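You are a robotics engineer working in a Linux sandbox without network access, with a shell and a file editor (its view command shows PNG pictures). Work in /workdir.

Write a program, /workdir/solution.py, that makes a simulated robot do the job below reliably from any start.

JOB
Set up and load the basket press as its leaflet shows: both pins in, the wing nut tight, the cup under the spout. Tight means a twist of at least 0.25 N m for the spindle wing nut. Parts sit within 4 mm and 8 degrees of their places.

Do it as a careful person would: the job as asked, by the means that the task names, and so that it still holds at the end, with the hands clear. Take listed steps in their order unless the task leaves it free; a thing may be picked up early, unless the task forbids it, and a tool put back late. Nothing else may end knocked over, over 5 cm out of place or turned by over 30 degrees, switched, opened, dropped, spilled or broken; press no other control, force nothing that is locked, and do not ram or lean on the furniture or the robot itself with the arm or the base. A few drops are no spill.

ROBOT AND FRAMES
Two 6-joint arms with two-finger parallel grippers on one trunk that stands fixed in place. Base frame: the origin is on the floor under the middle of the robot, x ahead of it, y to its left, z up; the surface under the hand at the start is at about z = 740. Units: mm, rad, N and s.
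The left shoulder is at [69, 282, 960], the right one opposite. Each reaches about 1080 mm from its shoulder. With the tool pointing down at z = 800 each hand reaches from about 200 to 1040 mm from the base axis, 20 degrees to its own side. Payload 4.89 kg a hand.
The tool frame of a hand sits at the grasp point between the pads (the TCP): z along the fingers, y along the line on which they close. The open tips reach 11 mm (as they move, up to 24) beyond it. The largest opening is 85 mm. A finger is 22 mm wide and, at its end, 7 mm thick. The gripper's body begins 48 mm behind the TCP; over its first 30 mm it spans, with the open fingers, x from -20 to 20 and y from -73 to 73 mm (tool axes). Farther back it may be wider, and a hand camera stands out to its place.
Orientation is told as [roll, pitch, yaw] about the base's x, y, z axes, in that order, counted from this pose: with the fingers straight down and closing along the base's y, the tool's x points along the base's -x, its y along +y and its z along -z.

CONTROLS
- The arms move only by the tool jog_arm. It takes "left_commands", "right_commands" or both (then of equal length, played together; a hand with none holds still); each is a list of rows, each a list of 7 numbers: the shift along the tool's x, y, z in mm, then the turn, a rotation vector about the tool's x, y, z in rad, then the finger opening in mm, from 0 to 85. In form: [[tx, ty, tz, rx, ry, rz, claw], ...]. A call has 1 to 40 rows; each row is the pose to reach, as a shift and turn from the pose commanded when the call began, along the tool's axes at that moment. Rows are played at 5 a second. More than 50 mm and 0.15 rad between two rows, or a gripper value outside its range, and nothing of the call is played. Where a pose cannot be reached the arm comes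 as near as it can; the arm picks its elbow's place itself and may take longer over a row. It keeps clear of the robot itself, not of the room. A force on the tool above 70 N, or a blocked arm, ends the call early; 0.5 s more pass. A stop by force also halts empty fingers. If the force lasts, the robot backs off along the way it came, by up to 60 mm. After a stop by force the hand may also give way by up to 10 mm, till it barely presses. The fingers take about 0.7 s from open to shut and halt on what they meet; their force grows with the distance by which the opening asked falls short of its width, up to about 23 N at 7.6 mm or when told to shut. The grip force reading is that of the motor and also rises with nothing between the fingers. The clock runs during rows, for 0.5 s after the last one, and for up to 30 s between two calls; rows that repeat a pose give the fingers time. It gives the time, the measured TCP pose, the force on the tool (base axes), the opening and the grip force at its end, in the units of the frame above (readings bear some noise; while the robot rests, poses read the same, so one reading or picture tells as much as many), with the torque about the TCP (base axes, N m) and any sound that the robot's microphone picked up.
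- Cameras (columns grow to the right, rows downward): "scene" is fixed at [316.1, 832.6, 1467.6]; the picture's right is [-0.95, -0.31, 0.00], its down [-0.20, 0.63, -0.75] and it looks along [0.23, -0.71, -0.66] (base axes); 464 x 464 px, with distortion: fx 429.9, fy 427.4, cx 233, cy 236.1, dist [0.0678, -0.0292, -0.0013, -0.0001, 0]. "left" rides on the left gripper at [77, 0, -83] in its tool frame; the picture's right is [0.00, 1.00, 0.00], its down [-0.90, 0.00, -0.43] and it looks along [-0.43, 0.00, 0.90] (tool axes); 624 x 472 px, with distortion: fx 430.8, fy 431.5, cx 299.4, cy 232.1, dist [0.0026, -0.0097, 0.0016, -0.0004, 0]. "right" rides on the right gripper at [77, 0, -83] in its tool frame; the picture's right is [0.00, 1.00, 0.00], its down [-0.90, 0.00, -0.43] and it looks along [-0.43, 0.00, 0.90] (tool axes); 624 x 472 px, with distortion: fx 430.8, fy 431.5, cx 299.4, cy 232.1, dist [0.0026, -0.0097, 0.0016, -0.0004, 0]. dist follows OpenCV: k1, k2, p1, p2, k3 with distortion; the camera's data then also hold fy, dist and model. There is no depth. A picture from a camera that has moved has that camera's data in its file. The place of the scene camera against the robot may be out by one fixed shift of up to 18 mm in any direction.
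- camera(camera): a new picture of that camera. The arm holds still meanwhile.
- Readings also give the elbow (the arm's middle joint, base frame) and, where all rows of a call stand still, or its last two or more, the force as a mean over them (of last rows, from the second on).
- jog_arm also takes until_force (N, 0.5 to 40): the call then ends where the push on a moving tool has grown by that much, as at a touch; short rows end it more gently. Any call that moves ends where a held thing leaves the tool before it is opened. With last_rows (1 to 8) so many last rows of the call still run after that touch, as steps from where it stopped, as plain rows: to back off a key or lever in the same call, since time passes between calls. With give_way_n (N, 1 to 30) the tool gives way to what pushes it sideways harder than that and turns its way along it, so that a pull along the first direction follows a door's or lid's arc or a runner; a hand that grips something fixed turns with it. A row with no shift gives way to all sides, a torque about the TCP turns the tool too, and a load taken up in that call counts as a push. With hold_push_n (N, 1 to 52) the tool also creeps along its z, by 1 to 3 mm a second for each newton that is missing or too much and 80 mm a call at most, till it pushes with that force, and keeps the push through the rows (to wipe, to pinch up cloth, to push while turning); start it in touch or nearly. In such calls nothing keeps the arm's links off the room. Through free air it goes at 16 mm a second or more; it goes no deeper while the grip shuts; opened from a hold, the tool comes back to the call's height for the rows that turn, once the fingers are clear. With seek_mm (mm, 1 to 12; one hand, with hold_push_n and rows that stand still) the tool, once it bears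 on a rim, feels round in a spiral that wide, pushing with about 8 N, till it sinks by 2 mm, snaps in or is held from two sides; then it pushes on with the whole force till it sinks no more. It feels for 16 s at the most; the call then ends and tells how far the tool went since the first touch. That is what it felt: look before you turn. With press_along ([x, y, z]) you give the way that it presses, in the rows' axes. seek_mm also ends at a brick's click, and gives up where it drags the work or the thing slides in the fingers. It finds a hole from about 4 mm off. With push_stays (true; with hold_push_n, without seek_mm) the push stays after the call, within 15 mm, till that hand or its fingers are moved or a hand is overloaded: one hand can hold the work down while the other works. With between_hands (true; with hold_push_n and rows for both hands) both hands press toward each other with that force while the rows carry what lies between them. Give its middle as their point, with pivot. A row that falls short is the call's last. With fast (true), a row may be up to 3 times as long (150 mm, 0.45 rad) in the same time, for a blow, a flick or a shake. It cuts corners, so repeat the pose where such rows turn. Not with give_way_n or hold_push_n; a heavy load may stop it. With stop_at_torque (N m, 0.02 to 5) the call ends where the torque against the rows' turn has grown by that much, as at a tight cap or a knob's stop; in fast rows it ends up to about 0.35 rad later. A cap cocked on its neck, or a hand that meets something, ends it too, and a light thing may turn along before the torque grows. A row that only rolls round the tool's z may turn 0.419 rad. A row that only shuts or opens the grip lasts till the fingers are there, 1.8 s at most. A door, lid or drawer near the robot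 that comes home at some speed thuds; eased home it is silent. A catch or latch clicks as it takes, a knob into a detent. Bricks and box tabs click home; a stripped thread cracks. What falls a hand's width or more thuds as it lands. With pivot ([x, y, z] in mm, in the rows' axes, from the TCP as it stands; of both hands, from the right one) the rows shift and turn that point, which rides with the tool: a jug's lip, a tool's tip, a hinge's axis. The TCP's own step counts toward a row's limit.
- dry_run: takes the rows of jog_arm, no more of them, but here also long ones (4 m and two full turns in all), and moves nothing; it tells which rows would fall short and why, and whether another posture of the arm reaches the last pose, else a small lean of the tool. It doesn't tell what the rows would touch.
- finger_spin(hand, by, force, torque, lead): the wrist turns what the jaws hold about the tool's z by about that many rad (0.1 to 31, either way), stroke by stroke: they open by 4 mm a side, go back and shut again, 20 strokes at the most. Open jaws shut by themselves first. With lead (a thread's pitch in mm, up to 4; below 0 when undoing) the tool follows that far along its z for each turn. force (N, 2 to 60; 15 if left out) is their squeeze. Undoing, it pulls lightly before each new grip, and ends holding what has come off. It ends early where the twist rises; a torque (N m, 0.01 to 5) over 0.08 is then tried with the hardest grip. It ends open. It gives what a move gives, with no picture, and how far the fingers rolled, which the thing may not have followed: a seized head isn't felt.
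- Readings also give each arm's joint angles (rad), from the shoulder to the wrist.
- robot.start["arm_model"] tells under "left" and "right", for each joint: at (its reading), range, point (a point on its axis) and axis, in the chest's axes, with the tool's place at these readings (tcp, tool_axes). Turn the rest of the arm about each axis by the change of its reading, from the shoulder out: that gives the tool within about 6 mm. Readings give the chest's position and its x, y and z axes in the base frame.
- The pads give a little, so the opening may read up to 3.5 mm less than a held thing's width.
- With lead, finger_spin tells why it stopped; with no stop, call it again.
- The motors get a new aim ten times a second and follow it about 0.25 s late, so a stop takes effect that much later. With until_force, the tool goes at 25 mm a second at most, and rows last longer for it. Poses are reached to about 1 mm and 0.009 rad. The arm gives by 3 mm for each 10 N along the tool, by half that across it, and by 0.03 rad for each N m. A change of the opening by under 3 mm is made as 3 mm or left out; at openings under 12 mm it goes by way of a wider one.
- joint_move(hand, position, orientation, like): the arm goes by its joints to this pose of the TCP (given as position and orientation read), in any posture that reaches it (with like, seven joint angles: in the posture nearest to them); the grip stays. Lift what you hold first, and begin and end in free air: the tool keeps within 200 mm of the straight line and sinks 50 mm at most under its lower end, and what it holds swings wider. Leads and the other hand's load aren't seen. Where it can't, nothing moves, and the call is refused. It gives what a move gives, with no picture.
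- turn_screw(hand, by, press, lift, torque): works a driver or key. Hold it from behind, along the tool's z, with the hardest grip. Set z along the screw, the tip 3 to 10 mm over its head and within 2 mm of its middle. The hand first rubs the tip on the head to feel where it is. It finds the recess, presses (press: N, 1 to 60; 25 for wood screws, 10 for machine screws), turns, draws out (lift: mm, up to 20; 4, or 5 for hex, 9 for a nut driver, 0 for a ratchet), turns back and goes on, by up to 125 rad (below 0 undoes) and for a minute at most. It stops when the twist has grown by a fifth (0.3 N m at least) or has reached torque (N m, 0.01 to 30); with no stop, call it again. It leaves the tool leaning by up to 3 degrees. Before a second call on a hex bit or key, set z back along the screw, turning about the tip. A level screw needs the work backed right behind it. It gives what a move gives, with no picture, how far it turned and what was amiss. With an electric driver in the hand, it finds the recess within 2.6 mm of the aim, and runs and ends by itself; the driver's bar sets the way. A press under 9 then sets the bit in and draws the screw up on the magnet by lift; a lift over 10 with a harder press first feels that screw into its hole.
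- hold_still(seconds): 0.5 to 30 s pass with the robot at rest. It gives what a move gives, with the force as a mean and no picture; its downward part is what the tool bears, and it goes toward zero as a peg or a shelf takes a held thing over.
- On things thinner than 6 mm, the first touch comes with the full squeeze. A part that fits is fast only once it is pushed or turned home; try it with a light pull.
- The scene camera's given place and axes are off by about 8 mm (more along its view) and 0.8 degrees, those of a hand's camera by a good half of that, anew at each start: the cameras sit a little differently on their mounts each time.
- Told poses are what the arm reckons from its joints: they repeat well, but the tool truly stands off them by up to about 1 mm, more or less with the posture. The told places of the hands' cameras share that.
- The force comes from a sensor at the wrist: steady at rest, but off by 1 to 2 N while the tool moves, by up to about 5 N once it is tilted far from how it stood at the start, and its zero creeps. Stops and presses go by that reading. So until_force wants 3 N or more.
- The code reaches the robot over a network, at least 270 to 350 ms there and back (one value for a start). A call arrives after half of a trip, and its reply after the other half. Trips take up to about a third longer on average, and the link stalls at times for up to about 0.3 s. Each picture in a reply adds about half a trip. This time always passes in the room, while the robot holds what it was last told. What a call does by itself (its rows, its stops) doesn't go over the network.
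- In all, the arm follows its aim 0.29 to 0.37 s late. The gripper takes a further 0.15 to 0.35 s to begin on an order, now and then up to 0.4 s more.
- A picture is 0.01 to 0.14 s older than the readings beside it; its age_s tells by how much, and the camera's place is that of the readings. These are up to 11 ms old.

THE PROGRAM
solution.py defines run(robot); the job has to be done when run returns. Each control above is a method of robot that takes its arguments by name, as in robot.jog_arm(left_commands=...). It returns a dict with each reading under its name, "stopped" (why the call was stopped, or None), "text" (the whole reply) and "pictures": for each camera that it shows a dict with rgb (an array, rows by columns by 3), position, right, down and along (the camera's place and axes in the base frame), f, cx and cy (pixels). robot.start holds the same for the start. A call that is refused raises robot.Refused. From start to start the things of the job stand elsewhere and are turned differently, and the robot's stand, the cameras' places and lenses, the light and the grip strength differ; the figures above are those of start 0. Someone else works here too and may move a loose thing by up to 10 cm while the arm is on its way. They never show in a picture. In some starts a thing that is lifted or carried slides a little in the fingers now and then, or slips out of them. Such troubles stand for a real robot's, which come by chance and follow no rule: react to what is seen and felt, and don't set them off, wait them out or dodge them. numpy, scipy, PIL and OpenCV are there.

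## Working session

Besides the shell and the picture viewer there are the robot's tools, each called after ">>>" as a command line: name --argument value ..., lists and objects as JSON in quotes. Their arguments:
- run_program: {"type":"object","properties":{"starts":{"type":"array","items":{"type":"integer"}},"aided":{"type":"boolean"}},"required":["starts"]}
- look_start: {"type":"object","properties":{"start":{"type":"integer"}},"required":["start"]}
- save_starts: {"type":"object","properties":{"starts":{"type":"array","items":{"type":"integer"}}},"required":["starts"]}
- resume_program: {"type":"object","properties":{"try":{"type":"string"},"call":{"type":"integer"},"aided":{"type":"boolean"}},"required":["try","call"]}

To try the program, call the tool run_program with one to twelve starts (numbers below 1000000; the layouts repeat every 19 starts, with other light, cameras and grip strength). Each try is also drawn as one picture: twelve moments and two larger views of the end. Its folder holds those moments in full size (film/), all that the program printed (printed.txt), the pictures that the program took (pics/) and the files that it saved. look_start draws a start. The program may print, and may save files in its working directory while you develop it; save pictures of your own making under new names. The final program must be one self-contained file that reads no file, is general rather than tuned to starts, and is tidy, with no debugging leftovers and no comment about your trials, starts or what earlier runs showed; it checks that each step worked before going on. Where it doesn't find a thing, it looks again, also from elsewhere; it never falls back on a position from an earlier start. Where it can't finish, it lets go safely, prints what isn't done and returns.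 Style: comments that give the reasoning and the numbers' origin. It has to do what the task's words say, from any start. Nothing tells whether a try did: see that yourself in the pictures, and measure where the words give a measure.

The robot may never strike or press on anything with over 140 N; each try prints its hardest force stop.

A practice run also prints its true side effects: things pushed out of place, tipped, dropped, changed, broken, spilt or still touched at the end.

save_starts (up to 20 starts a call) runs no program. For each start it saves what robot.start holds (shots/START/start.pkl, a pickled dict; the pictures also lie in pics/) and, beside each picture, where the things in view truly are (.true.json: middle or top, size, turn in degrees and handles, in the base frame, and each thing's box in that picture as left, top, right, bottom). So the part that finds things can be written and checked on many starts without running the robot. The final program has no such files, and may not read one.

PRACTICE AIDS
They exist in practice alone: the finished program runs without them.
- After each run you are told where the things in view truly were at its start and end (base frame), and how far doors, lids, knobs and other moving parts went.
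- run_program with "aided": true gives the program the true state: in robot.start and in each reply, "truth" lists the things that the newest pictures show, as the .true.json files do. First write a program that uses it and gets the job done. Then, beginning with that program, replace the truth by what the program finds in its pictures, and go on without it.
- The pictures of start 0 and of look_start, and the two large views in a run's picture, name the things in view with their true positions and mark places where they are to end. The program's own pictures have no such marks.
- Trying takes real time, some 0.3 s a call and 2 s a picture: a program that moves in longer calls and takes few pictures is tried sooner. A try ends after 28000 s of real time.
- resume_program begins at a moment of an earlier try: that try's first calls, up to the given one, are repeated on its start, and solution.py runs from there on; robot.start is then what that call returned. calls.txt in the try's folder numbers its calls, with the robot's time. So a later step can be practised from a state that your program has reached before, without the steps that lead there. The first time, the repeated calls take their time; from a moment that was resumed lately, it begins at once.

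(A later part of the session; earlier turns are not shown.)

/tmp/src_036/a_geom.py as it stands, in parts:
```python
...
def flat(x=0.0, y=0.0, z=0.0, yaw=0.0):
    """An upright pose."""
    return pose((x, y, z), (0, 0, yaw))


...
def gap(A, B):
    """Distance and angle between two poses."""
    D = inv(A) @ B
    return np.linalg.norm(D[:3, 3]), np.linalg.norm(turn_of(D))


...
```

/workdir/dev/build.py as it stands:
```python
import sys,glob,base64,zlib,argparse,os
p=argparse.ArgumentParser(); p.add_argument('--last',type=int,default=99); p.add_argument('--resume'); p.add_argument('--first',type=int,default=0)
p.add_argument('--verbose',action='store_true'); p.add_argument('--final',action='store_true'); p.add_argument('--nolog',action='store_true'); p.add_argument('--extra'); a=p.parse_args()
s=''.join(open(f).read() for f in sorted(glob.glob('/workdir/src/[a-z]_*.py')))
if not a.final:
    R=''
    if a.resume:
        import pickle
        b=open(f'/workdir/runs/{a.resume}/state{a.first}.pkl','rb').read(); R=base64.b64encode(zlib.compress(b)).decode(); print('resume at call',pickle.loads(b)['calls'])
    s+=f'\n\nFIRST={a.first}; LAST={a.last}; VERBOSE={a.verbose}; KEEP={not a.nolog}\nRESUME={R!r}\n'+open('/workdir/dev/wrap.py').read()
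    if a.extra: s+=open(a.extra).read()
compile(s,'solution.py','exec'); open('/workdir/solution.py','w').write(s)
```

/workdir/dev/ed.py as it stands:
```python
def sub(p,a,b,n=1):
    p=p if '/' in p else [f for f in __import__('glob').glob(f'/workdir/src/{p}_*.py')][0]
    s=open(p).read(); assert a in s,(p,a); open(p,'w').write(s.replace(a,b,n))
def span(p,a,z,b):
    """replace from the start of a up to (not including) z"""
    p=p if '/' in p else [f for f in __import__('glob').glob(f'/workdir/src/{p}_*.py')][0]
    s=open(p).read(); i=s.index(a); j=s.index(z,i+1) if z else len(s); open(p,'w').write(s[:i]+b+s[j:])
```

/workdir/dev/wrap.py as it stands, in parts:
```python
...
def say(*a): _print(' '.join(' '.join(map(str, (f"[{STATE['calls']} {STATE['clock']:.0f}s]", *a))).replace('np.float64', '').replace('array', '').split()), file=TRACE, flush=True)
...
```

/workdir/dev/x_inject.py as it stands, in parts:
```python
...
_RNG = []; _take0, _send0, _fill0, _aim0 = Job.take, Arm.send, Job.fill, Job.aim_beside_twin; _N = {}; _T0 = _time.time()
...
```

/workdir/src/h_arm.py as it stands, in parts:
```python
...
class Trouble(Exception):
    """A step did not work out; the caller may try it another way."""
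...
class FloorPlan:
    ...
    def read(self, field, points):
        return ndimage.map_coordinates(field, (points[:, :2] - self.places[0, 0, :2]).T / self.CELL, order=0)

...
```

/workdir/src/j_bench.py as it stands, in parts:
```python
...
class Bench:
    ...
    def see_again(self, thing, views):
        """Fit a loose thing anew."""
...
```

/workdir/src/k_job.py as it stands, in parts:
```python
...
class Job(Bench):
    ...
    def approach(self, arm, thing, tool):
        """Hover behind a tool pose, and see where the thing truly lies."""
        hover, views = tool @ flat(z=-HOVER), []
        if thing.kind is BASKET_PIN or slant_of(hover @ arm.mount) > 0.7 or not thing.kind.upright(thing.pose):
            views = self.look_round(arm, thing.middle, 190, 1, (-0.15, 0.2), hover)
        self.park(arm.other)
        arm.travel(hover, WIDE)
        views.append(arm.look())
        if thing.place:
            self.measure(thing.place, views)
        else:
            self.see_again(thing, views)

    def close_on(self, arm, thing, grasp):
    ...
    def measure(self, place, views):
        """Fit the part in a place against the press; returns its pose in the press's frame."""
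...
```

```bash
cd /workdir; cat > /tmp/e4.py <<'E'
exec(open('/workdir/dev/ed.py').read())
sub('k','''        if thing.place:
            self.measure(thing.place, views)
        else:
            self.see_again(thing, views)
''','''        before = thing.pose
        if thing.place:
            self.measure(thing.place, views)
        else:
            self.see_again(thing, views)
        if gap(before, thing.pose)[1] > 0.6:
            raise Trouble(f"the {thing.kind.name} lies otherwise than it seemed")
''')
E
python /tmp/e4.py; cat > dev/x_turn.py <<'E'

# dev only: drop the back board or bag turned, to exercise settle
_aim0 = Job.aim_beside_twin; _RNG = []
def x_aim(job, place, again):
    _aim0(job, place, again)
    if not _RNG: _RNG.append(np.random.default_rng(int(abs(job.arms[0].lens.offset[0, 3]) * 1e5)))
    if not again and (place.name == 'back board' or place.name == 'back mash bag' and _RNG[0].random() < 0.5):
        a = _RNG[0].choice([-1, 1]) * _RNG[0].uniform(0.13, 0.2)
        place.variants = [place.variants[0] @ flat(x=12, yaw=a) @ flat(x=-12)]; say('TURNED on purpose', round(a, 2))
Job.aim_beside_twin = x_aim
E
cat dev/wrap.py | head -90; python dev/build.py --extra dev/x_turn.py --last 7; cat dev/fake.py | head -30
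```

```text
# ---------------- development wrapper (never part of the final file) ----------------
import pickle, time as _time, traceback, base64, zlib, os
np.set_printoptions(precision=2, suppress=True, linewidth=200)
LOG = []; TRUTH = {}; STATE = dict(calls=0, clock=0)
class Spy:
    def __init__(s, r): s.r = r; s.start = r.start; s.Refused = r.Refused
    def __getattr__(s, name):
        def call(**k):
            rep = getattr(s.r, name)(**k); STATE['calls'] += 1
            STATE['clock'] = rep.get('clock', STATE['clock'])
            if rep.get('truth') is not None and name == 'camera': TRUTH['now'] = rep['truth']
            entry = (name, k, {a: b for a, b in rep.items() if a != 'text' or rep.get('stopped')})
            if KEEP: pickle.dump(entry, STREAM); STREAM.flush()
            LOG.append((name, k, {a: b for a, b in entry[2].items() if a != 'pictures'})); del LOG[:-20]
            if name != 'camera':
                side = 'left' if 'left_commands' in k or k.get('hand') == 'left' else 'right'
                snd = [l for l in rep['text'].splitlines() if 'sound' in l.lower() or 'heard' in l.lower()]
                if rep['stopped'] or snd or VERBOSE:
                    say('   ', name, side, len(k.get(side + '_commands', ())), {a: b for a, b in k.items() if 'commands' not in a}, np.array(rep[side + '_position']), 'F', np.array(rep[side + '_force']), 'T', np.array(rep[side + '_wrist_torque']), 'op', rep[side + '_opening'], rep[side + '_grasp_force'], (rep['stopped'] or '')[:70], *snd)
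            return rep
        return call
STREAM = open('log.stream', 'wb')
_print = print; TRACE = open('trace.txt', 'w')
def say(*a): _print(' '.join(' '.join(map(str, (f"[{STATE['calls']} {STATE['clock']:.0f}s]", *a))).replace('np.float64', '').replace('array', '').split()), file=TRACE, flush=True)
def print(*a): _print(*a); say('PRINT', *a)
def brief(T): return f"{T[:3,3]} {np.degrees(turn_of(T))}"
NAMES = {id(k.shape): k.name for k in STOCK}; NAMES[id(PRESS)] = 'press'; NAMES[id(EASEL)] = 'easel'
FITS = []; QUIET = [False]
_fit = fit
def fit(shape, guess, views, spread, others=(), axes=None):
    T, s = _fit(shape, guess, views, spread, others, axes)
    if views and not QUIET[0] and not (shape is NUT and s < 0.5 and len(others)):
        say('  fit', NAMES.get(id(shape)), f'{len(views)}v sup {s:.2f} moved', apply(T, shape.middle) - apply(guess, shape.middle), np.degrees(turn_of(T @ inv(guess))))
        v = views[0]; im = np.clip(v.image, 0, 255).astype(np.uint8)[..., ::-1].copy()
        pts = apply(T, shape.points[shape.seen_from(apply(inv(T), v.eye))]); pts = pts[v.shows(pts, others)]
        for p in np.rint(v.project(pts)).astype(int): im[p[1], p[0]] = (0, 255, 0)
        cv2.imwrite(f"fit_{STATE['calls']:03d}_{len(FITS):03d}_{NAMES.get(id(shape),'x').split()[-1]}.png", im); FITS.append(1)
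    return T, s
def quiet(cls, name):
    f = getattr(cls, name)
    def g(*a, **k):
        old = QUIET[0]; QUIET[0] = True
        try: return f(*a, **k)
        finally: QUIET[0] = old
    setattr(cls, name, g)
quiet(Bench, 'survey'); quiet(Hunt, 'identify'); quiet(Chart, 'find')
_calibrate = calibrate
def calibrate(press, views, reaches):
    P, s = _calibrate(press, views, reaches)
    say('calibrate', len(views), f'sup {s:.2f}', brief(P), [(l.offset[:3, 3], l.zeros * 1000) for l in dict.fromkeys(v.lens for v in views)])
    return P, s
_find = Chart.find
def find(self, kind, *a):
    r = _find(self, kind, *a); say('  find', kind.name, [(round(q, 2), apply(T, kind.shape.middle).round(), round(np.degrees(tilt_of(T)))) for q, T in r[:3]]); return r
Chart.find = find
def traced(cls, name, show):
    f = getattr(cls, name, None)
    if f is None: return
    def g(*a, **k):
        t = _time.process_time(); r = f(*a, **k); say(name, show(a, r), f'({_time.process_time()-t:.1f}s)'); return r
    setattr(cls, name, g)
traced(Job, 'slide_easel', lambda a, r: f"now {a[1].pose[:3,3]} goal {a[2][:3,3]} {gap(a[1].pose, a[2])}")
traced(Job, 'choose', lambda a, r: f"{a[1].name}: {r[0].__name__} at {r[1].middle.round()} {getattr(r[2][0], 'side', '')} " + (f"w{r[2][1].width} cost {r[2][1].cost:.2f} lean {np.degrees(slant_of(r[1].pose@r[2][1].tool)):.0f} G {brief(r[2][1].tool)}" if isinstance(r[2][1], Grasp) else brief(r[2][-1])))
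traced(Job, 'take', lambda a, r: f"opening {a[1].opening} squeeze {a[1].squeeze} force {a[1].force}")
traced(Job, 'touch_down', lambda a, r: f"{r:.2f} force {a[1].force}")
def truth_of(thing):
    key = thing.kind.name.split()[-1] if 'hooped' not in thing.kind.name else thing.kind.name.split()[0]
    c = [t for t in TRUTH.get('now', []) if key in t['name'].replace('-', ' ').split() and ('pin block' not in t['name'])]
    if not c: return ''
    t = min(c, key=lambda t: np.linalg.norm(thing.middle - t['centre'])); return f"ERR {(thing.middle - t['centre']).round(1)} TRUE {t['centre']} yaw {t['yaw']} tilt {t['tilt']}"
traced(Job, 'measure', lambda a, r: f"{a[1].name} {brief(inv(a[1].pose) @ r)} err {a[1].error(r)[0]:.1f}mm {np.degrees(a[1].error(r)[1]):.1f}deg " + truth_of(a[1].thing))
traced(Job, 'sits', lambda a, r: f"{a[1].name} {r}")
traced(Job, 'seat', lambda a, r: f"{a[2].name} {r}")
traced(Job, 'see_again', lambda a, r: f"{a[1].middle} " + truth_of(a[1]))
traced(Job, 'see_hold', lambda a, r: f"{a[1].held.middle} slide {brief(a[1].hold @ a[1].grasp.tool)} " + truth_of(a[1].held))
traced(Job, 'thread_pin', lambda a, r: f"{r} left {a[1].tool[2,3]-a[2][2,3]:.1f} force {a[1].force}")
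traced(Job, 'review', lambda a, r: f"{a[1]}")
traced(Job, 'examine', lambda a, r: f'{a[1].name} {apply(a[2], a[1].shape.middle)} missing {a[0].missing(a[1])} last {brief(a[0].world.things[-1].pose)} ' + (truth_of(a[0].world.things[-1]) if a[0].world.things[-1].kind else ''))
traced(Hunt, 'identify', lambda a, r: f'{a[0].kind.name} q {r[0]:.2f} {apply(r[1], a[0].kind.shape.middle)} tilt {np.degrees(tilt_of(r[1])):.0f}')
traced(Hunt, 'climb', lambda a, r: f'{a[0].kind.name} {len(a[0].views)}v {len(a[1])} spots score {r[0]:.2f} {apply(r[1], a[0].kind.shape.middle)}')
traced(Job, 'search', lambda a, r: f"{a[1].name}")
traced(Wrench, 'pull_tight', lambda a, r: f'{r} level {a[0].level:.1f} ' + str([l[2][a[0].arm.side + '_wrist_torque'][2] for l in LOG[-14:]]))
traced(Job, 'put_aside', lambda a, r: "")
traced(Bench, 'survey', lambda a, r: [(t.middle.round(), round(np.degrees(yaw_of(t.pose @ inv(EASEL_REST))))) for t in a[0].world.things if t.shape is EASEL])

def plan_from(plan, things):
    class C:
        grid = staticmethod(lambda cell: np.array(plan[0], float)); bare = staticmethod(lambda cell: np.array(plan[1]) > 0)
# a kinematic stand-in for the robot, to catch plain mistakes before a run
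import pickle,sys,glob,numpy as np
from scipy.spatial.transform import Rotation as Rot
exec(''.join(open(f).read() for f in sorted(glob.glob('/workdir/src/[a-z]_*.py'))))
class Fake:
    Refused=RuntimeError
    def __init__(s,n):
        s.start=pickle.load(open(f'/workdir/shots/{n}/start.pkl','rb')); s.r=dict(s.start); s.r['stopped']=None
        w=World(740); s.a={k:Arm(s,k,w) for k in('left','right')}; s.rows=0; s.T={k:a.told for k,a in s.a.items()}
    def jog_arm(s,**k):
        for side in s.a:
            if side+'_commands' in k:
                a=s.a[side]; prev=np.eye(4); rows=k[side+'_commands']; assert len(rows)<=40
                for r in rows:
                    D=pose(r[:3],r[3:6]); d,an=gap(prev,D); assert d<=50 and an<=0.15,(d,an); prev=D; s.rows+=1
                T=s.T[side]=s.T[side]@D; q=a.kinematics.solve(T,0)
                s.r[side+'_position']=T[:3,3]; s.r[side+'_orientation']=Rot.from_matrix((T@TOOL_DOWN)[:3,:3]).as_euler('xyz'); s.r[side+'_joint angles']=np.insert(q,2,0); s.r[side+'_opening']=r[6]
                print(side,len(rows),T[:3,3].round(),q.round(2))
        return s.r
    def camera(s,camera): return s.start
if __name__=='__main__':
    job=Job(Fake(int(sys.argv[1])))
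    job.park(job.arms[1])
    print(len(job.sweep_table()))
```

>>> run_program --starts '[211,212,213,214,215,216,217,218,219,220,221,222]' --aided true

```text
start 211: the program ran to its end; ended at 2183 s after 613 calls; force stops 0; side effects: none; picture: runs/037_start211/film.png
truly, at the start (base frame, mm): black-hooped basket half middle [709.0, -287.0, 776.0], turned 91.0 degrees; silver-hooped basket half middle [808.0, -275.0, 776.0], turned -89.0 degrees; basket pin middle [908.0, 146.0, 747.0], turned -115.0 degrees; mash bag middle [886.0, -267.0, 766.0], turned 89.0 degrees; half-moon board middle [979.0, -188.0, 747.0], turned 117.0 degrees; press block middle [730.0, 85.0, 753.0], turned -137.0 degrees; basket pin middle [798.0, 295.0, 747.0], turned 30.0 degrees; mash bag middle [965.0, -405.0, 766.0], turned 29.0 degrees; half-moon board middle [1047.0, 39.0, 747.0], turned -94.0 degrees; press block middle [780.0, 185.0, 753.0], turned -28.0 degrees; thrust plate middle [1030.0, 178.0, 751.0], turned 34.0 degrees; must cup middle [755.0, -425.0, 761.0], turned 136.0 degrees; spindle wing nut middle [597.0, 312.0, 752.0], turned 34.0 degrees; press leaflet middle [539.0, -58.0, 873.0], turned 88.0 degrees; star nut middle [679.0, -525.0, 750.0], turned 90.0 degrees; pin block middle [685.0, 255.0, 751.0], turned 90.0 degrees
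truly, at the end (base frame, mm): black-hooped basket half middle [739.0, -60.0, 842.0], turned 90.0 degrees; silver-hooped basket half middle [790.0, -60.0, 842.0], turned -91.0 degrees; basket pin middle [765.0, 17.0, 860.0], turned -31.0 degrees; mash bag middle [886.0, -267.0, 766.0], turned 89.0 degrees; half-moon board middle [979.0, -188.0, 747.0], turned 117.0 degrees; press block middle [730.0, 85.0, 753.0], turned -137.0 degrees; basket pin middle [779.0, 303.0, 747.0], turned -176.0 degrees; mash bag middle [965.0, -405.0, 766.0], turned 29.0 degrees; half-moon board middle [1047.0, 39.0, 747.0], turned -94.0 degrees; press block middle [780.0, 185.0, 753.0], turned -28.0 degrees; thrust plate middle [1030.0, 178.0, 751.0], turned 34.0 degrees; must cup middle [755.0, -425.0, 761.0], turned 136.0 degrees; spindle wing nut middle [597.0, 312.0, 752.0], turned 34.0 degrees; finial nut middle [510.0, 530.0, 757.0], turned 90.0 degrees; iron vine leaf middle [510.0, 625.0, 746.0], turned -90.0 degrees; filter leaflet middle [526.0, -850.0, 873.0], turned 90.0 degrees
Stopped: the second pin did not get into its place
Not done: second pin, back mash bag, front mash bag, back board, front board, first block, second block, thrust plate, wing nut, cup

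start 212: the program ran to its end; ended at 867 s after 314 calls; force stops 0; side effects: none; picture: runs/037_start212/film.png
truly, at the start (base frame, mm): black-hooped basket half middle [710.0, 289.0, 776.0], turned -89.0 degrees; silver-hooped basket half middle [533.0, 288.0, 776.0], turned 116.0 degrees; basket pin middle [835.0, -265.0, 747.0], turned -126.0 degrees; mash bag middle [409.0, 196.0, 766.0], turned 99.0 degrees; half-moon board middle [658.0, -96.0, 747.0], turned -35.0 degrees; press block middle [450.0, 78.0, 753.0], turned 0.0 degrees; basket pin middle [535.0, -111.0, 747.0], turned -167.0 degrees; mash bag middle [336.0, 462.0, 766.0], turned -68.0 degrees; half-moon board middle [414.0, -173.0, 747.0], turned 24.0 degrees; press block middle [419.0, -29.0, 753.0], turned -20.0 degrees; thrust plate middle [543.0, -199.0, 751.0], turned -107.0 degrees; must cup middle [561.0, 500.0, 761.0], turned 62.0 degrees; spindle wing nut middle [895.0, -112.0, 752.0], turned 87.0 degrees; pin block middle [715.0, -205.0, 751.0], turned -90.0 degrees; siphon leaflet middle [571.0, -510.0, 873.0], turned 90.0 degrees
truly, at the end (base frame, mm): black-hooped basket half middle [662.0, 110.0, 842.0], turned -90.0 degrees; silver-hooped basket half middle [609.0, 109.0, 842.0], turned 90.0 degrees; basket pin middle [635.0, 187.0, 860.0], turned -31.0 degrees; mash bag middle [661.0, 113.0, 832.0], turned -85.0 degrees; half-moon board middle [608.0, 109.0, 865.0], turned 88.0 degrees; press block middle [450.0, 78.0, 753.0], turned 0.0 degrees; basket pin middle [635.0, 33.0, 860.0], turned -151.0 degrees; mash bag middle [608.0, 109.0, 832.0], turned 92.0 degrees; half-moon board middle [661.0, 110.0, 865.0], turned -94.0 degrees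; press block middle [419.0, -29.0, 753.0], turned -20.0 degrees; thrust plate middle [543.0, -199.0, 751.0], turned -107.0 degrees; must cup middle [561.0, 500.0, 761.0], turned 62.0 degrees; spindle wing nut middle [895.0, -112.0, 752.0], turned 87.0 degrees; press leaflet middle [860.0, 162.0, 873.0], turned -89.0 degrees; pin block middle [715.0, -205.0, 751.0], turned -90.0 degrees; thrust collar middle [495.0, 575.0, 744.0], turned -90.0 degrees
black-hooped half: the black-hooped half is not between the pads
front mash bag: the front mash bag does not go into its place

start 213: the program ran to its end; ended at 727 s after 272 calls; force stops 0; side effects: none; picture: runs/037_start213/film.png
truly, at the start (base frame, mm): black-hooped basket half middle [738.0, 351.0, 776.0], turned 48.0 degrees; silver-hooped basket half middle [591.0, 252.0, 776.0], turned 99.0 degrees; basket pin middle [500.0, -277.0, 747.0], turned -87.0 degrees; mash bag middle [461.0, 135.0, 766.0], turned -156.0 degrees; half-moon board middle [423.0, -69.0, 747.0], turned 12.0 degrees; press block middle [610.0, -208.0, 753.0], turned 152.0 degrees; basket pin middle [672.0, -194.0, 747.0], turned 16.0 degrees; mash bag middle [444.0, 391.0, 766.0], turned -133.0 degrees; half-moon board middle [456.0, -179.0, 747.0], turned 9.0 degrees; press block middle [399.0, 32.0, 753.0], turned -59.0 degrees; thrust plate middle [377.0, -310.0, 751.0], turned -170.0 degrees; must cup middle [554.0, 420.0, 761.0], turned 85.0 degrees; spindle wing nut middle [784.0, -416.0, 752.0], turned -174.0 degrees; star nut middle [639.0, 475.0, 750.0], turned -90.0 degrees; star nut middle [721.0, 475.0, 750.0], turned -90.0 degrees; thrust collar middle [577.0, 475.0, 744.0], turned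 -90.0 degrees
truly, at the end (base frame, mm): black-hooped basket half middle [661.0, 10.0, 842.0], turned -90.0 degrees; silver-hooped basket half middle [609.0, 10.0, 842.0], turned 90.0 degrees; basket pin middle [635.0, -67.0, 860.0], turned -132.0 degrees; half-moon board middle [662.0, 8.0, 865.0], turned -96.0 degrees; press block middle [610.0, -208.0, 753.0], turned 152.0 degrees; basket pin middle [635.0, 87.0, 860.0], turned -45.0 degrees; mash bag middle [660.0, 10.0, 832.0], turned -89.0 degrees; half-moon board middle [608.0, 10.0, 865.0], turned 87.0 degrees; press block middle [399.0, 32.0, 753.0], turned -59.0 degrees; thrust plate middle [377.0, -310.0, 751.0], turned -170.0 degrees; must cup middle [554.0, 420.0, 761.0], turned 85.0 degrees; spindle wing nut middle [784.0, -416.0, 752.0], turned -174.0 degrees; press leaflet middle [879.0, 10.0, 873.0], turned -90.0 degrees; pin block middle [715.0, -305.0, 751.0], turned -90.0 degrees; siphon leaflet middle [571.0, -610.0, 873.0], turned 90.0 degrees
back mash bag: the mash bag slipped out of the fingers

start 214: the program ran to its end; ended at 1070 s after 359 calls; force stops 0; side effects: ws leaflet was pushed out of place; picture: runs/037_start214/film.png
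truly, at the start (base frame, mm): black-hooped basket half middle [902.0, 182.0, 776.0], turned -91.0 degrees; silver-hooped basket half middle [804.0, 161.0, 776.0], turned 89.0 degrees; basket pin middle [925.0, -478.0, 747.0], turned -149.0 degrees; mash bag middle [662.0, 130.0, 766.0], turned -62.0 degrees; half-moon board middle [638.0, -33.0, 747.0], turned -17.0 degrees; press block middle [753.0, -264.0, 753.0], turned 173.0 degrees; basket pin middle [851.0, -191.0, 747.0], turned -82.0 degrees; mash bag middle [719.0, 272.0, 766.0], turned -99.0 degrees; half-moon board middle [625.0, -339.0, 747.0], turned -10.0 degrees; press block middle [641.0, -194.0, 753.0], turned 144.0 degrees; thrust plate middle [826.0, -375.0, 751.0], turned -63.0 degrees; must cup middle [642.0, 270.0, 761.0], turned 78.0 degrees; spindle wing nut middle [814.0, -258.0, 752.0], turned -132.0 degrees; siphon leaflet middle [771.0, -660.0, 873.0], turned 90.0 degrees
truly, at the end (base frame, mm): black-hooped basket half middle [861.0, -40.0, 842.0], turned -90.0 degrees; silver-hooped basket half middle [808.0, -40.0, 842.0], turned 90.0 degrees; basket pin middle [835.0, 37.0, 860.0], turned -91.0 degrees; mash bag middle [811.0, -42.0, 832.0], turned 90.0 degrees; half-moon board middle [861.0, -41.0, 865.0], turned -98.0 degrees; press block middle [753.0, -264.0, 753.0], turned 173.0 degrees; basket pin middle [835.0, -117.0, 860.0], turned 149.0 degrees; mash bag middle [861.0, -39.0, 832.0], turned -92.0 degrees; half-moon board middle [809.0, -39.0, 865.0], turned -94.0 degrees; press block middle [641.0, -194.0, 753.0], turned 144.0 degrees; thrust plate middle [826.0, -375.0, 751.0], turned -63.0 degrees; spindle wing nut middle [814.0, -258.0, 752.0], turned -132.0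 degrees; press leaflet middle [1060.0, -81.0, 873.0], turned -92.0 degrees; pin block middle [915.0, -355.0, 751.0], turned -90.0 degrees
An easel keeps the arms from the pin; it is slid aside till the job is over.
second pin: the pin is not between the pads
front board: the half-moon board slipped out of the fingers

start 215: the program ran to its end; ended at 732 s after 267 calls; force stops 0; side effects: none; picture: runs/037_start215/film.png
truly, at the start (base frame, mm): black-hooped basket half middle [715.0, 215.0, 776.0], turned -88.0 degrees; silver-hooped basket half middle [592.0, 245.0, 776.0], turned 116.0 degrees; basket pin middle [650.0, -207.0, 747.0], turned -31.0 degrees; mash bag middle [411.0, 145.0, 766.0], turned 15.0 degrees; half-moon board middle [374.0, -189.0, 747.0], turned 11.0 degrees; press block middle [663.0, -139.0, 753.0], turned 90.0 degrees; basket pin middle [680.0, -109.0, 747.0], turned -103.0 degrees; mash bag middle [465.0, 257.0, 766.0], turned 116.0 degrees; half-moon board middle [475.0, -310.0, 747.0], turned 101.0 degrees; press block middle [352.0, 54.0, 753.0], turned -55.0 degrees; thrust plate middle [853.0, -321.0, 751.0], turned 152.0 degrees; must cup middle [780.0, 405.0, 761.0], turned -171.0 degrees; spindle wing nut middle [553.0, -188.0, 752.0], turned -64.0 degrees; pin block middle [715.0, -305.0, 751.0], turned -90.0 degrees
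truly, at the end (base frame, mm): black-hooped basket half middle [661.0, 10.0, 842.0], turned -89.0 degrees; silver-hooped basket half middle [609.0, 11.0, 842.0], turned 90.0 degrees; basket pin middle [635.0, -67.0, 860.0], turned -152.0 degrees; mash bag middle [609.0, 9.0, 832.0], turned 94.0 degrees; half-moon board middle [661.0, 9.0, 865.0], turned -95.0 degrees; press block middle [663.0, -139.0, 753.0], turned 90.0 degrees; basket pin middle [635.0, 87.0, 860.0], turned -21.0 degrees; mash bag middle [660.0, 13.0, 832.0], turned -84.0 degrees; half-moon board middle [609.0, 11.0, 865.0], turned 88.0 degrees; press block middle [352.0, 54.0, 753.0], turned -55.0 degrees; thrust plate middle [853.0, -321.0, 751.0], turned 152.0 degrees; must cup middle [780.0, 405.0, 761.0], turned -171.0 degrees; spindle wing nut middle [553.0, -188.0, 752.0], turned -64.0 degrees; press leaflet middle [870.0, 14.0, 873.0], turned -91.0 degrees; siphon leaflet middle [571.0, -610.0, 873.0], turned 90.0 degrees; pin block middle [715.0, -305.0, 751.0], turned -90.0 degrees

start 216: the program ran to its end; ended at 690 s after 248 calls; force stops 0; side effects: none; picture: runs/037_start216/film.png
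truly, at the start (base frame, mm): black-hooped basket half middle [663.0, 368.0, 776.0], turned -15.0 degrees; silver-hooped basket half middle [592.0, 210.0, 776.0], turned 138.0 degrees; basket pin middle [704.0, -344.0, 747.0], turned 171.0 degrees; mash bag middle [417.0, 171.0, 766.0], turned -60.0 degrees; half-moon board middle [412.0, -15.0, 747.0], turned 74.0 degrees; press block middle [806.0, -354.0, 753.0], turned -108.0 degrees; basket pin middle [559.0, -142.0, 747.0], turned -86.0 degrees; mash bag middle [410.0, 327.0, 766.0], turned -85.0 degrees; half-moon board middle [368.0, -206.0, 747.0], turned 146.0 degrees; press block middle [571.0, -287.0, 753.0], turned -55.0 degrees; thrust plate middle [687.0, -82.0, 751.0], turned -134.0 degrees; must cup middle [521.0, 357.0, 761.0], turned 38.0 degrees; spindle wing nut middle [822.0, -233.0, 752.0], turned -143.0 degrees; pin block middle [715.0, -255.0, 751.0], turned -90.0 degrees; siphon leaflet middle [571.0, -560.0, 873.0], turned 90.0 degrees; cork ring middle [870.0, -435.0, 749.0], turned -90.0 degrees
truly, at the end (base frame, mm): black-hooped basket half middle [661.0, 60.0, 842.0], turned -90.0 degrees; silver-hooped basket half middle [609.0, 60.0, 842.0], turned 89.0 degrees; basket pin middle [635.0, 137.0, 860.0], turned -36.0 degrees; mash bag middle [610.0, 62.0, 832.0], turned 91.0 degrees; half-moon board middle [609.0, 60.0, 865.0], turned 87.0 degrees; press block middle [806.0, -354.0, 753.0], turned -108.0 degrees; basket pin middle [635.0, -17.0, 860.0], turned -135.0 degrees; mash bag middle [661.0, 59.0, 832.0], turned -86.0 degrees; half-moon board middle [661.0, 60.0, 865.0], turned -94.0 degrees; press block middle [571.0, -287.0, 753.0], turned -55.0 degrees; thrust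 plate middle [687.0, -82.0, 751.0], turned -134.0 degrees; must cup middle [521.0, 357.0, 761.0], turned 38.0 degrees; spindle wing nut middle [822.0, -233.0, 752.0], turned -143.0 degrees; press leaflet middle [867.0, 60.0, 873.0], turned -91.0 degrees; pin block middle [715.0, -255.0, 751.0], turned -90.0 degrees; siphon leaflet middle [571.0, -560.0, 873.0], turned 90.0 degrees

start 217: the program ran to its end; ended at 921 s after 318 calls; force stops 0; side effects: none; picture: runs/037_start217/film.png
truly, at the start (base frame, mm): black-hooped basket half middle [718.0, 295.0, 776.0], turned -92.0 degrees; silver-hooped basket half middle [567.0, 341.0, 776.0], turned -95.0 degrees; basket pin middle [712.0, -60.0, 747.0], turned 119.0 degrees; mash bag middle [430.0, 347.0, 766.0], turned -137.0 degrees; half-moon board middle [431.0, 238.0, 747.0], turned -9.0 degrees; press block middle [454.0, 41.0, 753.0], turned -10.0 degrees; basket pin middle [758.0, -293.0, 747.0], turned 91.0 degrees; mash bag middle [392.0, 509.0, 766.0], turned -4.0 degrees; half-moon board middle [322.0, -73.0, 747.0], turned 86.0 degrees; press block middle [824.0, -301.0, 753.0], turned 169.0 degrees; thrust plate middle [380.0, 65.0, 751.0], turned -89.0 degrees; must cup middle [643.0, 480.0, 761.0], turned -109.0 degrees; spindle wing nut middle [597.0, -148.0, 752.0], turned 109.0 degrees; pin block middle [715.0, -205.0, 751.0], turned -90.0 degrees; siphon leaflet middle [571.0, -510.0, 873.0], turned 90.0 degrees; thrust collar middle [577.0, 575.0, 744.0], turned -90.0 degrees
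truly, at the end (base frame, mm): black-hooped basket half middle [662.0, 111.0, 842.0], turned -90.0 degrees; silver-hooped basket half middle [609.0, 111.0, 842.0], turned 90.0 degrees; basket pin middle [636.0, 33.0, 860.0], turned -168.0 degrees; mash bag middle [609.0, 109.0, 832.0], turned 92.0 degrees; half-moon board middle [609.0, 110.0, 865.0], turned 87.0 degrees; press block middle [454.0, 41.0, 753.0], turned -10.0 degrees; basket pin middle [635.0, 188.0, 860.0], turned -28.0 degrees; mash bag middle [663.0, 111.0, 832.0], turned -83.0 degrees; half-moon board middle [662.0, 109.0, 865.0], turned -96.0 degrees; thrust plate middle [380.0, 65.0, 751.0], turned -89.0 degrees; must cup middle [643.0, 480.0, 761.0], turned -109.0 degrees; spindle wing nut middle [597.0, -148.0, 752.0], turned 109.0 degrees; press leaflet middle [870.0, 76.0, 873.0], turned -90.0 degrees; pin block middle [715.0, -205.0, 751.0], turned -90.0 degrees; thrust collar middle [495.0, 575.0, 744.0], turned -90.0 degrees; filter plate middle [475.0, 700.0, 746.0], turned -90.0 degrees
second pin: the pin cannot be set down as it is held

start 218: the program ran to its end; ended at 939 s after 313 calls; force stops 0; side effects: none; picture: runs/037_start218/film.png
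truly, at the start (base frame, mm): black-hooped basket half middle [698.0, 323.0, 776.0], turned -91.0 degrees; silver-hooped basket half middle [364.0, 429.0, 776.0], turned -40.0 degrees; basket pin middle [537.0, -16.0, 747.0], turned 78.0 degrees; mash bag middle [579.0, 301.0, 766.0], turned -120.0 degrees; half-moon board middle [426.0, 259.0, 747.0], turned -58.0 degrees; press block middle [396.0, -11.0, 753.0], turned -120.0 degrees; basket pin middle [818.0, -183.0, 747.0], turned -49.0 degrees; mash bag middle [540.0, 466.0, 766.0], turned -94.0 degrees; half-moon board middle [600.0, -191.0, 747.0], turned 26.0 degrees; press block middle [649.0, -95.0, 753.0], turned -108.0 degrees; thrust plate middle [807.0, -293.0, 751.0], turned -126.0 degrees; must cup middle [759.0, 464.0, 761.0], turned -94.0 degrees; spindle wing nut middle [500.0, -114.0, 752.0], turned -179.0 degrees
truly, at the end (base frame, mm): black-hooped basket half middle [661.0, 110.0, 842.0], turned -89.0 degrees; silver-hooped basket half middle [608.0, 110.0, 842.0], turned 90.0 degrees; basket pin middle [634.0, 187.0, 860.0], turned -69.0 degrees; half-moon board middle [661.0, 110.0, 865.0], turned -86.0 degrees; press block middle [396.0, -11.0, 753.0], turned -120.0 degrees; basket pin middle [635.0, 33.0, 860.0], turned -137.0 degrees; mash bag middle [661.0, 109.0, 832.0], turned -89.0 degrees; half-moon board middle [609.0, 109.0, 865.0], turned 93.0 degrees; press block middle [649.0, -95.0, 753.0], turned -108.0 degrees; thrust plate middle [807.0, -293.0, 751.0], turned -126.0 degrees; spindle wing nut middle [500.0, -114.0, 752.0], turned -179.0 degrees; press leaflet middle [865.0, 83.0, 873.0], turned -89.0 degrees; siphon leaflet middle [571.0, -510.0, 873.0], turned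 90.0 degrees
black-hooped half: the black-hooped half slipped out of the fingers
front mash bag: the mash bag slipped out of the fingers

start 219: the program ran to its end; ended at 907 s after 316 calls; force stops 0; side effects: none; picture: runs/037_start219/film.png
truly, at the start (base frame, mm): black-hooped basket half middle [741.0, 208.0, 776.0], turned -87.0 degrees; silver-hooped basket half middle [628.0, 230.0, 776.0], turned 73.0 degrees; basket pin middle [728.0, -156.0, 747.0], turned 53.0 degrees; mash bag middle [468.0, 227.0, 766.0], turned -24.0 degrees; half-moon board middle [462.0, 68.0, 747.0], turned -86.0 degrees; press block middle [779.0, -203.0, 753.0], turned -1.0 degrees; basket pin middle [693.0, -257.0, 747.0], turned 59.0 degrees; mash bag middle [639.0, 384.0, 766.0], turned 16.0 degrees; half-moon board middle [475.0, -288.0, 747.0], turned 54.0 degrees; press block middle [637.0, -185.0, 753.0], turned -111.0 degrees; thrust plate middle [604.0, -283.0, 751.0], turned -141.0 degrees; must cup middle [869.0, 293.0, 761.0], turned -10.0 degrees; spindle wing nut middle [910.0, -322.0, 752.0], turned -10.0 degrees; thrust collar middle [545.0, 475.0, 744.0], turned -90.0 degrees; pin block middle [765.0, -305.0, 751.0], turned -90.0 degrees; thrust collar middle [627.0, 475.0, 744.0], turned -90.0 degrees
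truly, at the end (base frame, mm): black-hooped basket half middle [711.0, 10.0, 842.0], turned -90.0 degrees; silver-hooped basket half middle [659.0, 10.0, 842.0], turned 90.0 degrees; basket pin middle [685.0, -67.0, 860.0], turned 132.0 degrees; mash bag middle [711.0, 11.0, 832.0], turned -91.0 degrees; half-moon board middle [659.0, 10.0, 865.0], turned 93.0 degrees; press block middle [779.0, -203.0, 753.0], turned -1.0 degrees; basket pin middle [685.0, 86.0, 860.0], turned -124.0 degrees; mash bag middle [660.0, 8.0, 832.0], turned 90.0 degrees; half-moon board middle [711.0, 9.0, 865.0], turned -87.0 degrees; press block middle [637.0, -185.0, 753.0], turned -111.0 degrees; thrust plate middle [604.0, -283.0, 751.0], turned -141.0 degrees; must cup middle [869.0, 293.0, 761.0], turned -10.0 degrees; spindle wing nut middle [910.0, -322.0, 752.0], turned -10.0 degrees; press leaflet middle [929.0, 10.0, 873.0], turned -90.0 degrees; siphon leaflet middle [621.0, -610.0, 873.0], turned 90.0 degrees
black-hooped half: the black-hooped half slipped out of the fingers
second pin: the pin is not between the pads

start 220: the program ran to its end; ended at 1617 s after 491 calls; force stops 0; side effects: none; picture: runs/037_start220/film.png
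truly, at the start (base frame, mm): black-hooped basket half middle [704.0, 268.0, 776.0], turned -81.0 degrees; silver-hooped basket half middle [551.0, 241.0, 776.0], turned -170.0 degrees; basket pin middle [632.0, -127.0, 747.0], turned 138.0 degrees; mash bag middle [486.0, 116.0, 766.0], turned -82.0 degrees; half-moon board middle [517.0, -24.0, 747.0], turned 142.0 degrees; press block middle [772.0, -97.0, 753.0], turned 176.0 degrees; basket pin middle [590.0, -207.0, 747.0], turned -128.0 degrees; mash bag middle [554.0, 366.0, 766.0], turned 124.0 degrees; half-moon board middle [434.0, -181.0, 747.0], turned 59.0 degrees; press block middle [870.0, -234.0, 753.0], turned 174.0 degrees; thrust plate middle [910.0, -322.0, 751.0], turned 178.0 degrees; must cup middle [831.0, 381.0, 761.0], turned 87.0 degrees; spindle wing nut middle [718.0, -245.0, 752.0], turned -34.0 degrees; siphon leaflet middle [671.0, -560.0, 873.0], turned 90.0 degrees; pin block middle [815.0, -255.0, 751.0], turned -90.0 degrees
truly, at the end (base frame, mm): black-hooped basket half middle [761.0, 60.0, 842.0], turned -90.0 degrees; silver-hooped basket half middle [709.0, 60.0, 842.0], turned 90.0 degrees; basket pin middle [735.0, 137.0, 860.0], turned 23.0 degrees; half-moon board middle [709.0, 60.0, 865.0], turned 87.0 degrees; press block middle [772.0, -97.0, 753.0], turned 176.0 degrees; basket pin middle [735.0, -17.0, 860.0], turned -151.0 degrees; mash bag middle [762.0, 61.0, 832.0], turned -88.0 degrees; half-moon board middle [762.0, 59.0, 865.0], turned -96.0 degrees; press block middle [870.0, -234.0, 753.0], turned 174.0 degrees; thrust plate middle [910.0, -322.0, 751.0], turned 178.0 degrees; spindle wing nut middle [718.0, -245.0, 752.0], turned -34.0 degrees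; press leaflet middle [953.0, 38.0, 873.0], turned -90.0 degrees; pin block middle [815.0, -255.0, 751.0], turned -90.0 degrees
black-hooped half: the black-hooped half slipped out of the fingers
black-hooped half: the fingers met something on the way to the black-hooped half
black-hooped half: the fingers met something on the way to the black-hooped half
black-hooped half: the fingers met something on the way to the black-hooped half
black-hooped half: the fingers met something on the way to the black-hooped half
black-hooped half: the fingers met something on the way to the black-hooped half
black-hooped half: the fingers met something on the way to the black-hooped half
black-hooped half: the fingers met something on the way to the black-hooped half
black-hooped half: the fingers met something on the way to the black-hooped half
black-hooped half: the fingers met something on the way to the black-hooped half
second pin: the pin cannot be set down as it is held
second pin: the pin could not be stood upright

start 221: the program ran to its end; ended at 776 s after 285 calls; force stops 0; side effects: none; picture: runs/037_start221/film.png
truly, at the start (base frame, mm): black-hooped basket half middle [890.0, 473.0, 776.0], turned -177.0 degrees; silver-hooped basket half middle [753.0, 281.0, 776.0], turned -170.0 degrees; basket pin middle [659.0, -232.0, 747.0], turned 13.0 degrees; mash bag middle [492.0, 203.0, 766.0], turned -101.0 degrees; half-moon board middle [644.0, -69.0, 747.0], turned 178.0 degrees; press block middle [481.0, 60.0, 753.0], turned -28.0 degrees; basket pin middle [812.0, -23.0, 747.0], turned 109.0 degrees; mash bag middle [596.0, 280.0, 766.0], turned -60.0 degrees; half-moon board middle [484.0, -260.0, 747.0], turned -50.0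 degrees; press block middle [527.0, -56.0, 753.0], turned -27.0 degrees; thrust plate middle [821.0, -104.0, 751.0], turned -113.0 degrees; must cup middle [649.0, 424.0, 761.0], turned 161.0 degrees; spindle wing nut middle [944.0, -166.0, 752.0], turned -114.0 degrees; pin block middle [815.0, -205.0, 751.0], turned -90.0 degrees; siphon leaflet middle [671.0, -510.0, 873.0], turned 90.0 degrees
truly, at the end (base frame, mm): black-hooped basket half middle [761.0, 110.0, 842.0], turned -90.0 degrees; silver-hooped basket half middle [709.0, 110.0, 842.0], turned 90.0 degrees; basket pin middle [735.0, 187.0, 860.0], turned 38.0 degrees; mash bag middle [711.0, 110.0, 832.0], turned 91.0 degrees; half-moon board middle [709.0, 110.0, 865.0], turned 92.0 degrees; press block middle [481.0, 60.0, 753.0], turned -28.0 degrees; basket pin middle [735.0, 33.0, 860.0], turned -11.0 degrees; mash bag middle [763.0, 109.0, 832.0], turned -92.0 degrees; half-moon board middle [763.0, 111.0, 865.0], turned -85.0 degrees; press block middle [527.0, -56.0, 753.0], turned -27.0 degrees; thrust plate middle [821.0, -104.0, 751.0], turned -113.0 degrees; must cup middle [649.0, 424.0, 761.0], turned 161.0 degrees; spindle wing nut middle [944.0, -166.0, 752.0], turned -114.0 degrees; press leaflet middle [979.0, 110.0, 873.0], turned -90.0 degrees

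start 222: the program ran to its end; ended at 781 s after 286 calls; force stops 0; side effects: none; picture: runs/037_start222/film.png
truly, at the start (base frame, mm): black-hooped basket half middle [751.0, 342.0, 776.0], turned -86.0 degrees; silver-hooped basket half middle [589.0, 288.0, 776.0], turned 67.0 degrees; basket pin middle [889.0, -233.0, 747.0], turned 23.0 degrees; mash bag middle [478.0, 73.0, 766.0], turned -56.0 degrees; half-moon board middle [620.0, -24.0, 747.0], turned 31.0 degrees; press block middle [482.0, -103.0, 753.0], turned -18.0 degrees; basket pin middle [831.0, -272.0, 747.0], turned -166.0 degrees; mash bag middle [428.0, 247.0, 766.0], turned -41.0 degrees; half-moon board middle [634.0, -229.0, 747.0], turned 25.0 degrees; press block middle [594.0, -136.0, 753.0], turned -93.0 degrees; thrust plate middle [860.0, -113.0, 751.0], turned 120.0 degrees; must cup middle [707.0, 517.0, 761.0], turned -85.0 degrees; spindle wing nut middle [746.0, -73.0, 752.0], turned 72.0 degrees; pin block middle [765.0, -205.0, 751.0], turned -90.0 degrees; siphon leaflet middle [621.0, -510.0, 873.0], turned 90.0 degrees
truly, at the end (base frame, mm): black-hooped basket half middle [711.0, 110.0, 842.0], turned -90.0 degrees; silver-hooped basket half middle [659.0, 109.0, 842.0], turned 91.0 degrees; basket pin middle [685.0, 187.0, 860.0], turned -9.0 degrees; mash bag middle [658.0, 109.0, 832.0], turned 86.0 degrees; half-moon board middle [712.0, 109.0, 865.0], turned -95.0 degrees; press block middle [482.0, -103.0, 753.0], turned -18.0 degrees; basket pin middle [686.0, 33.0, 860.0], turned -150.0 degrees; mash bag middle [713.0, 110.0, 832.0], turned -97.0 degrees; half-moon board middle [659.0, 111.0, 865.0], turned 87.0 degrees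; press block middle [594.0, -136.0, 753.0], turned -93.0 degrees; thrust plate middle [860.0, -113.0, 751.0], turned 120.0 degrees; must cup middle [707.0, 517.0, 761.0], turned -85.0 degrees; spindle wing nut middle [746.0, -73.0, 752.0], turned 72.0 degrees; press leaflet middle [916.0, 163.0, 873.0], turned -93.0 degrees; pin block middle [765.0, -205.0, 751.0], turned -90.0 degrees; siphon leaflet middle [621.0, -510.0, 873.0], turned 90.0 degrees
```

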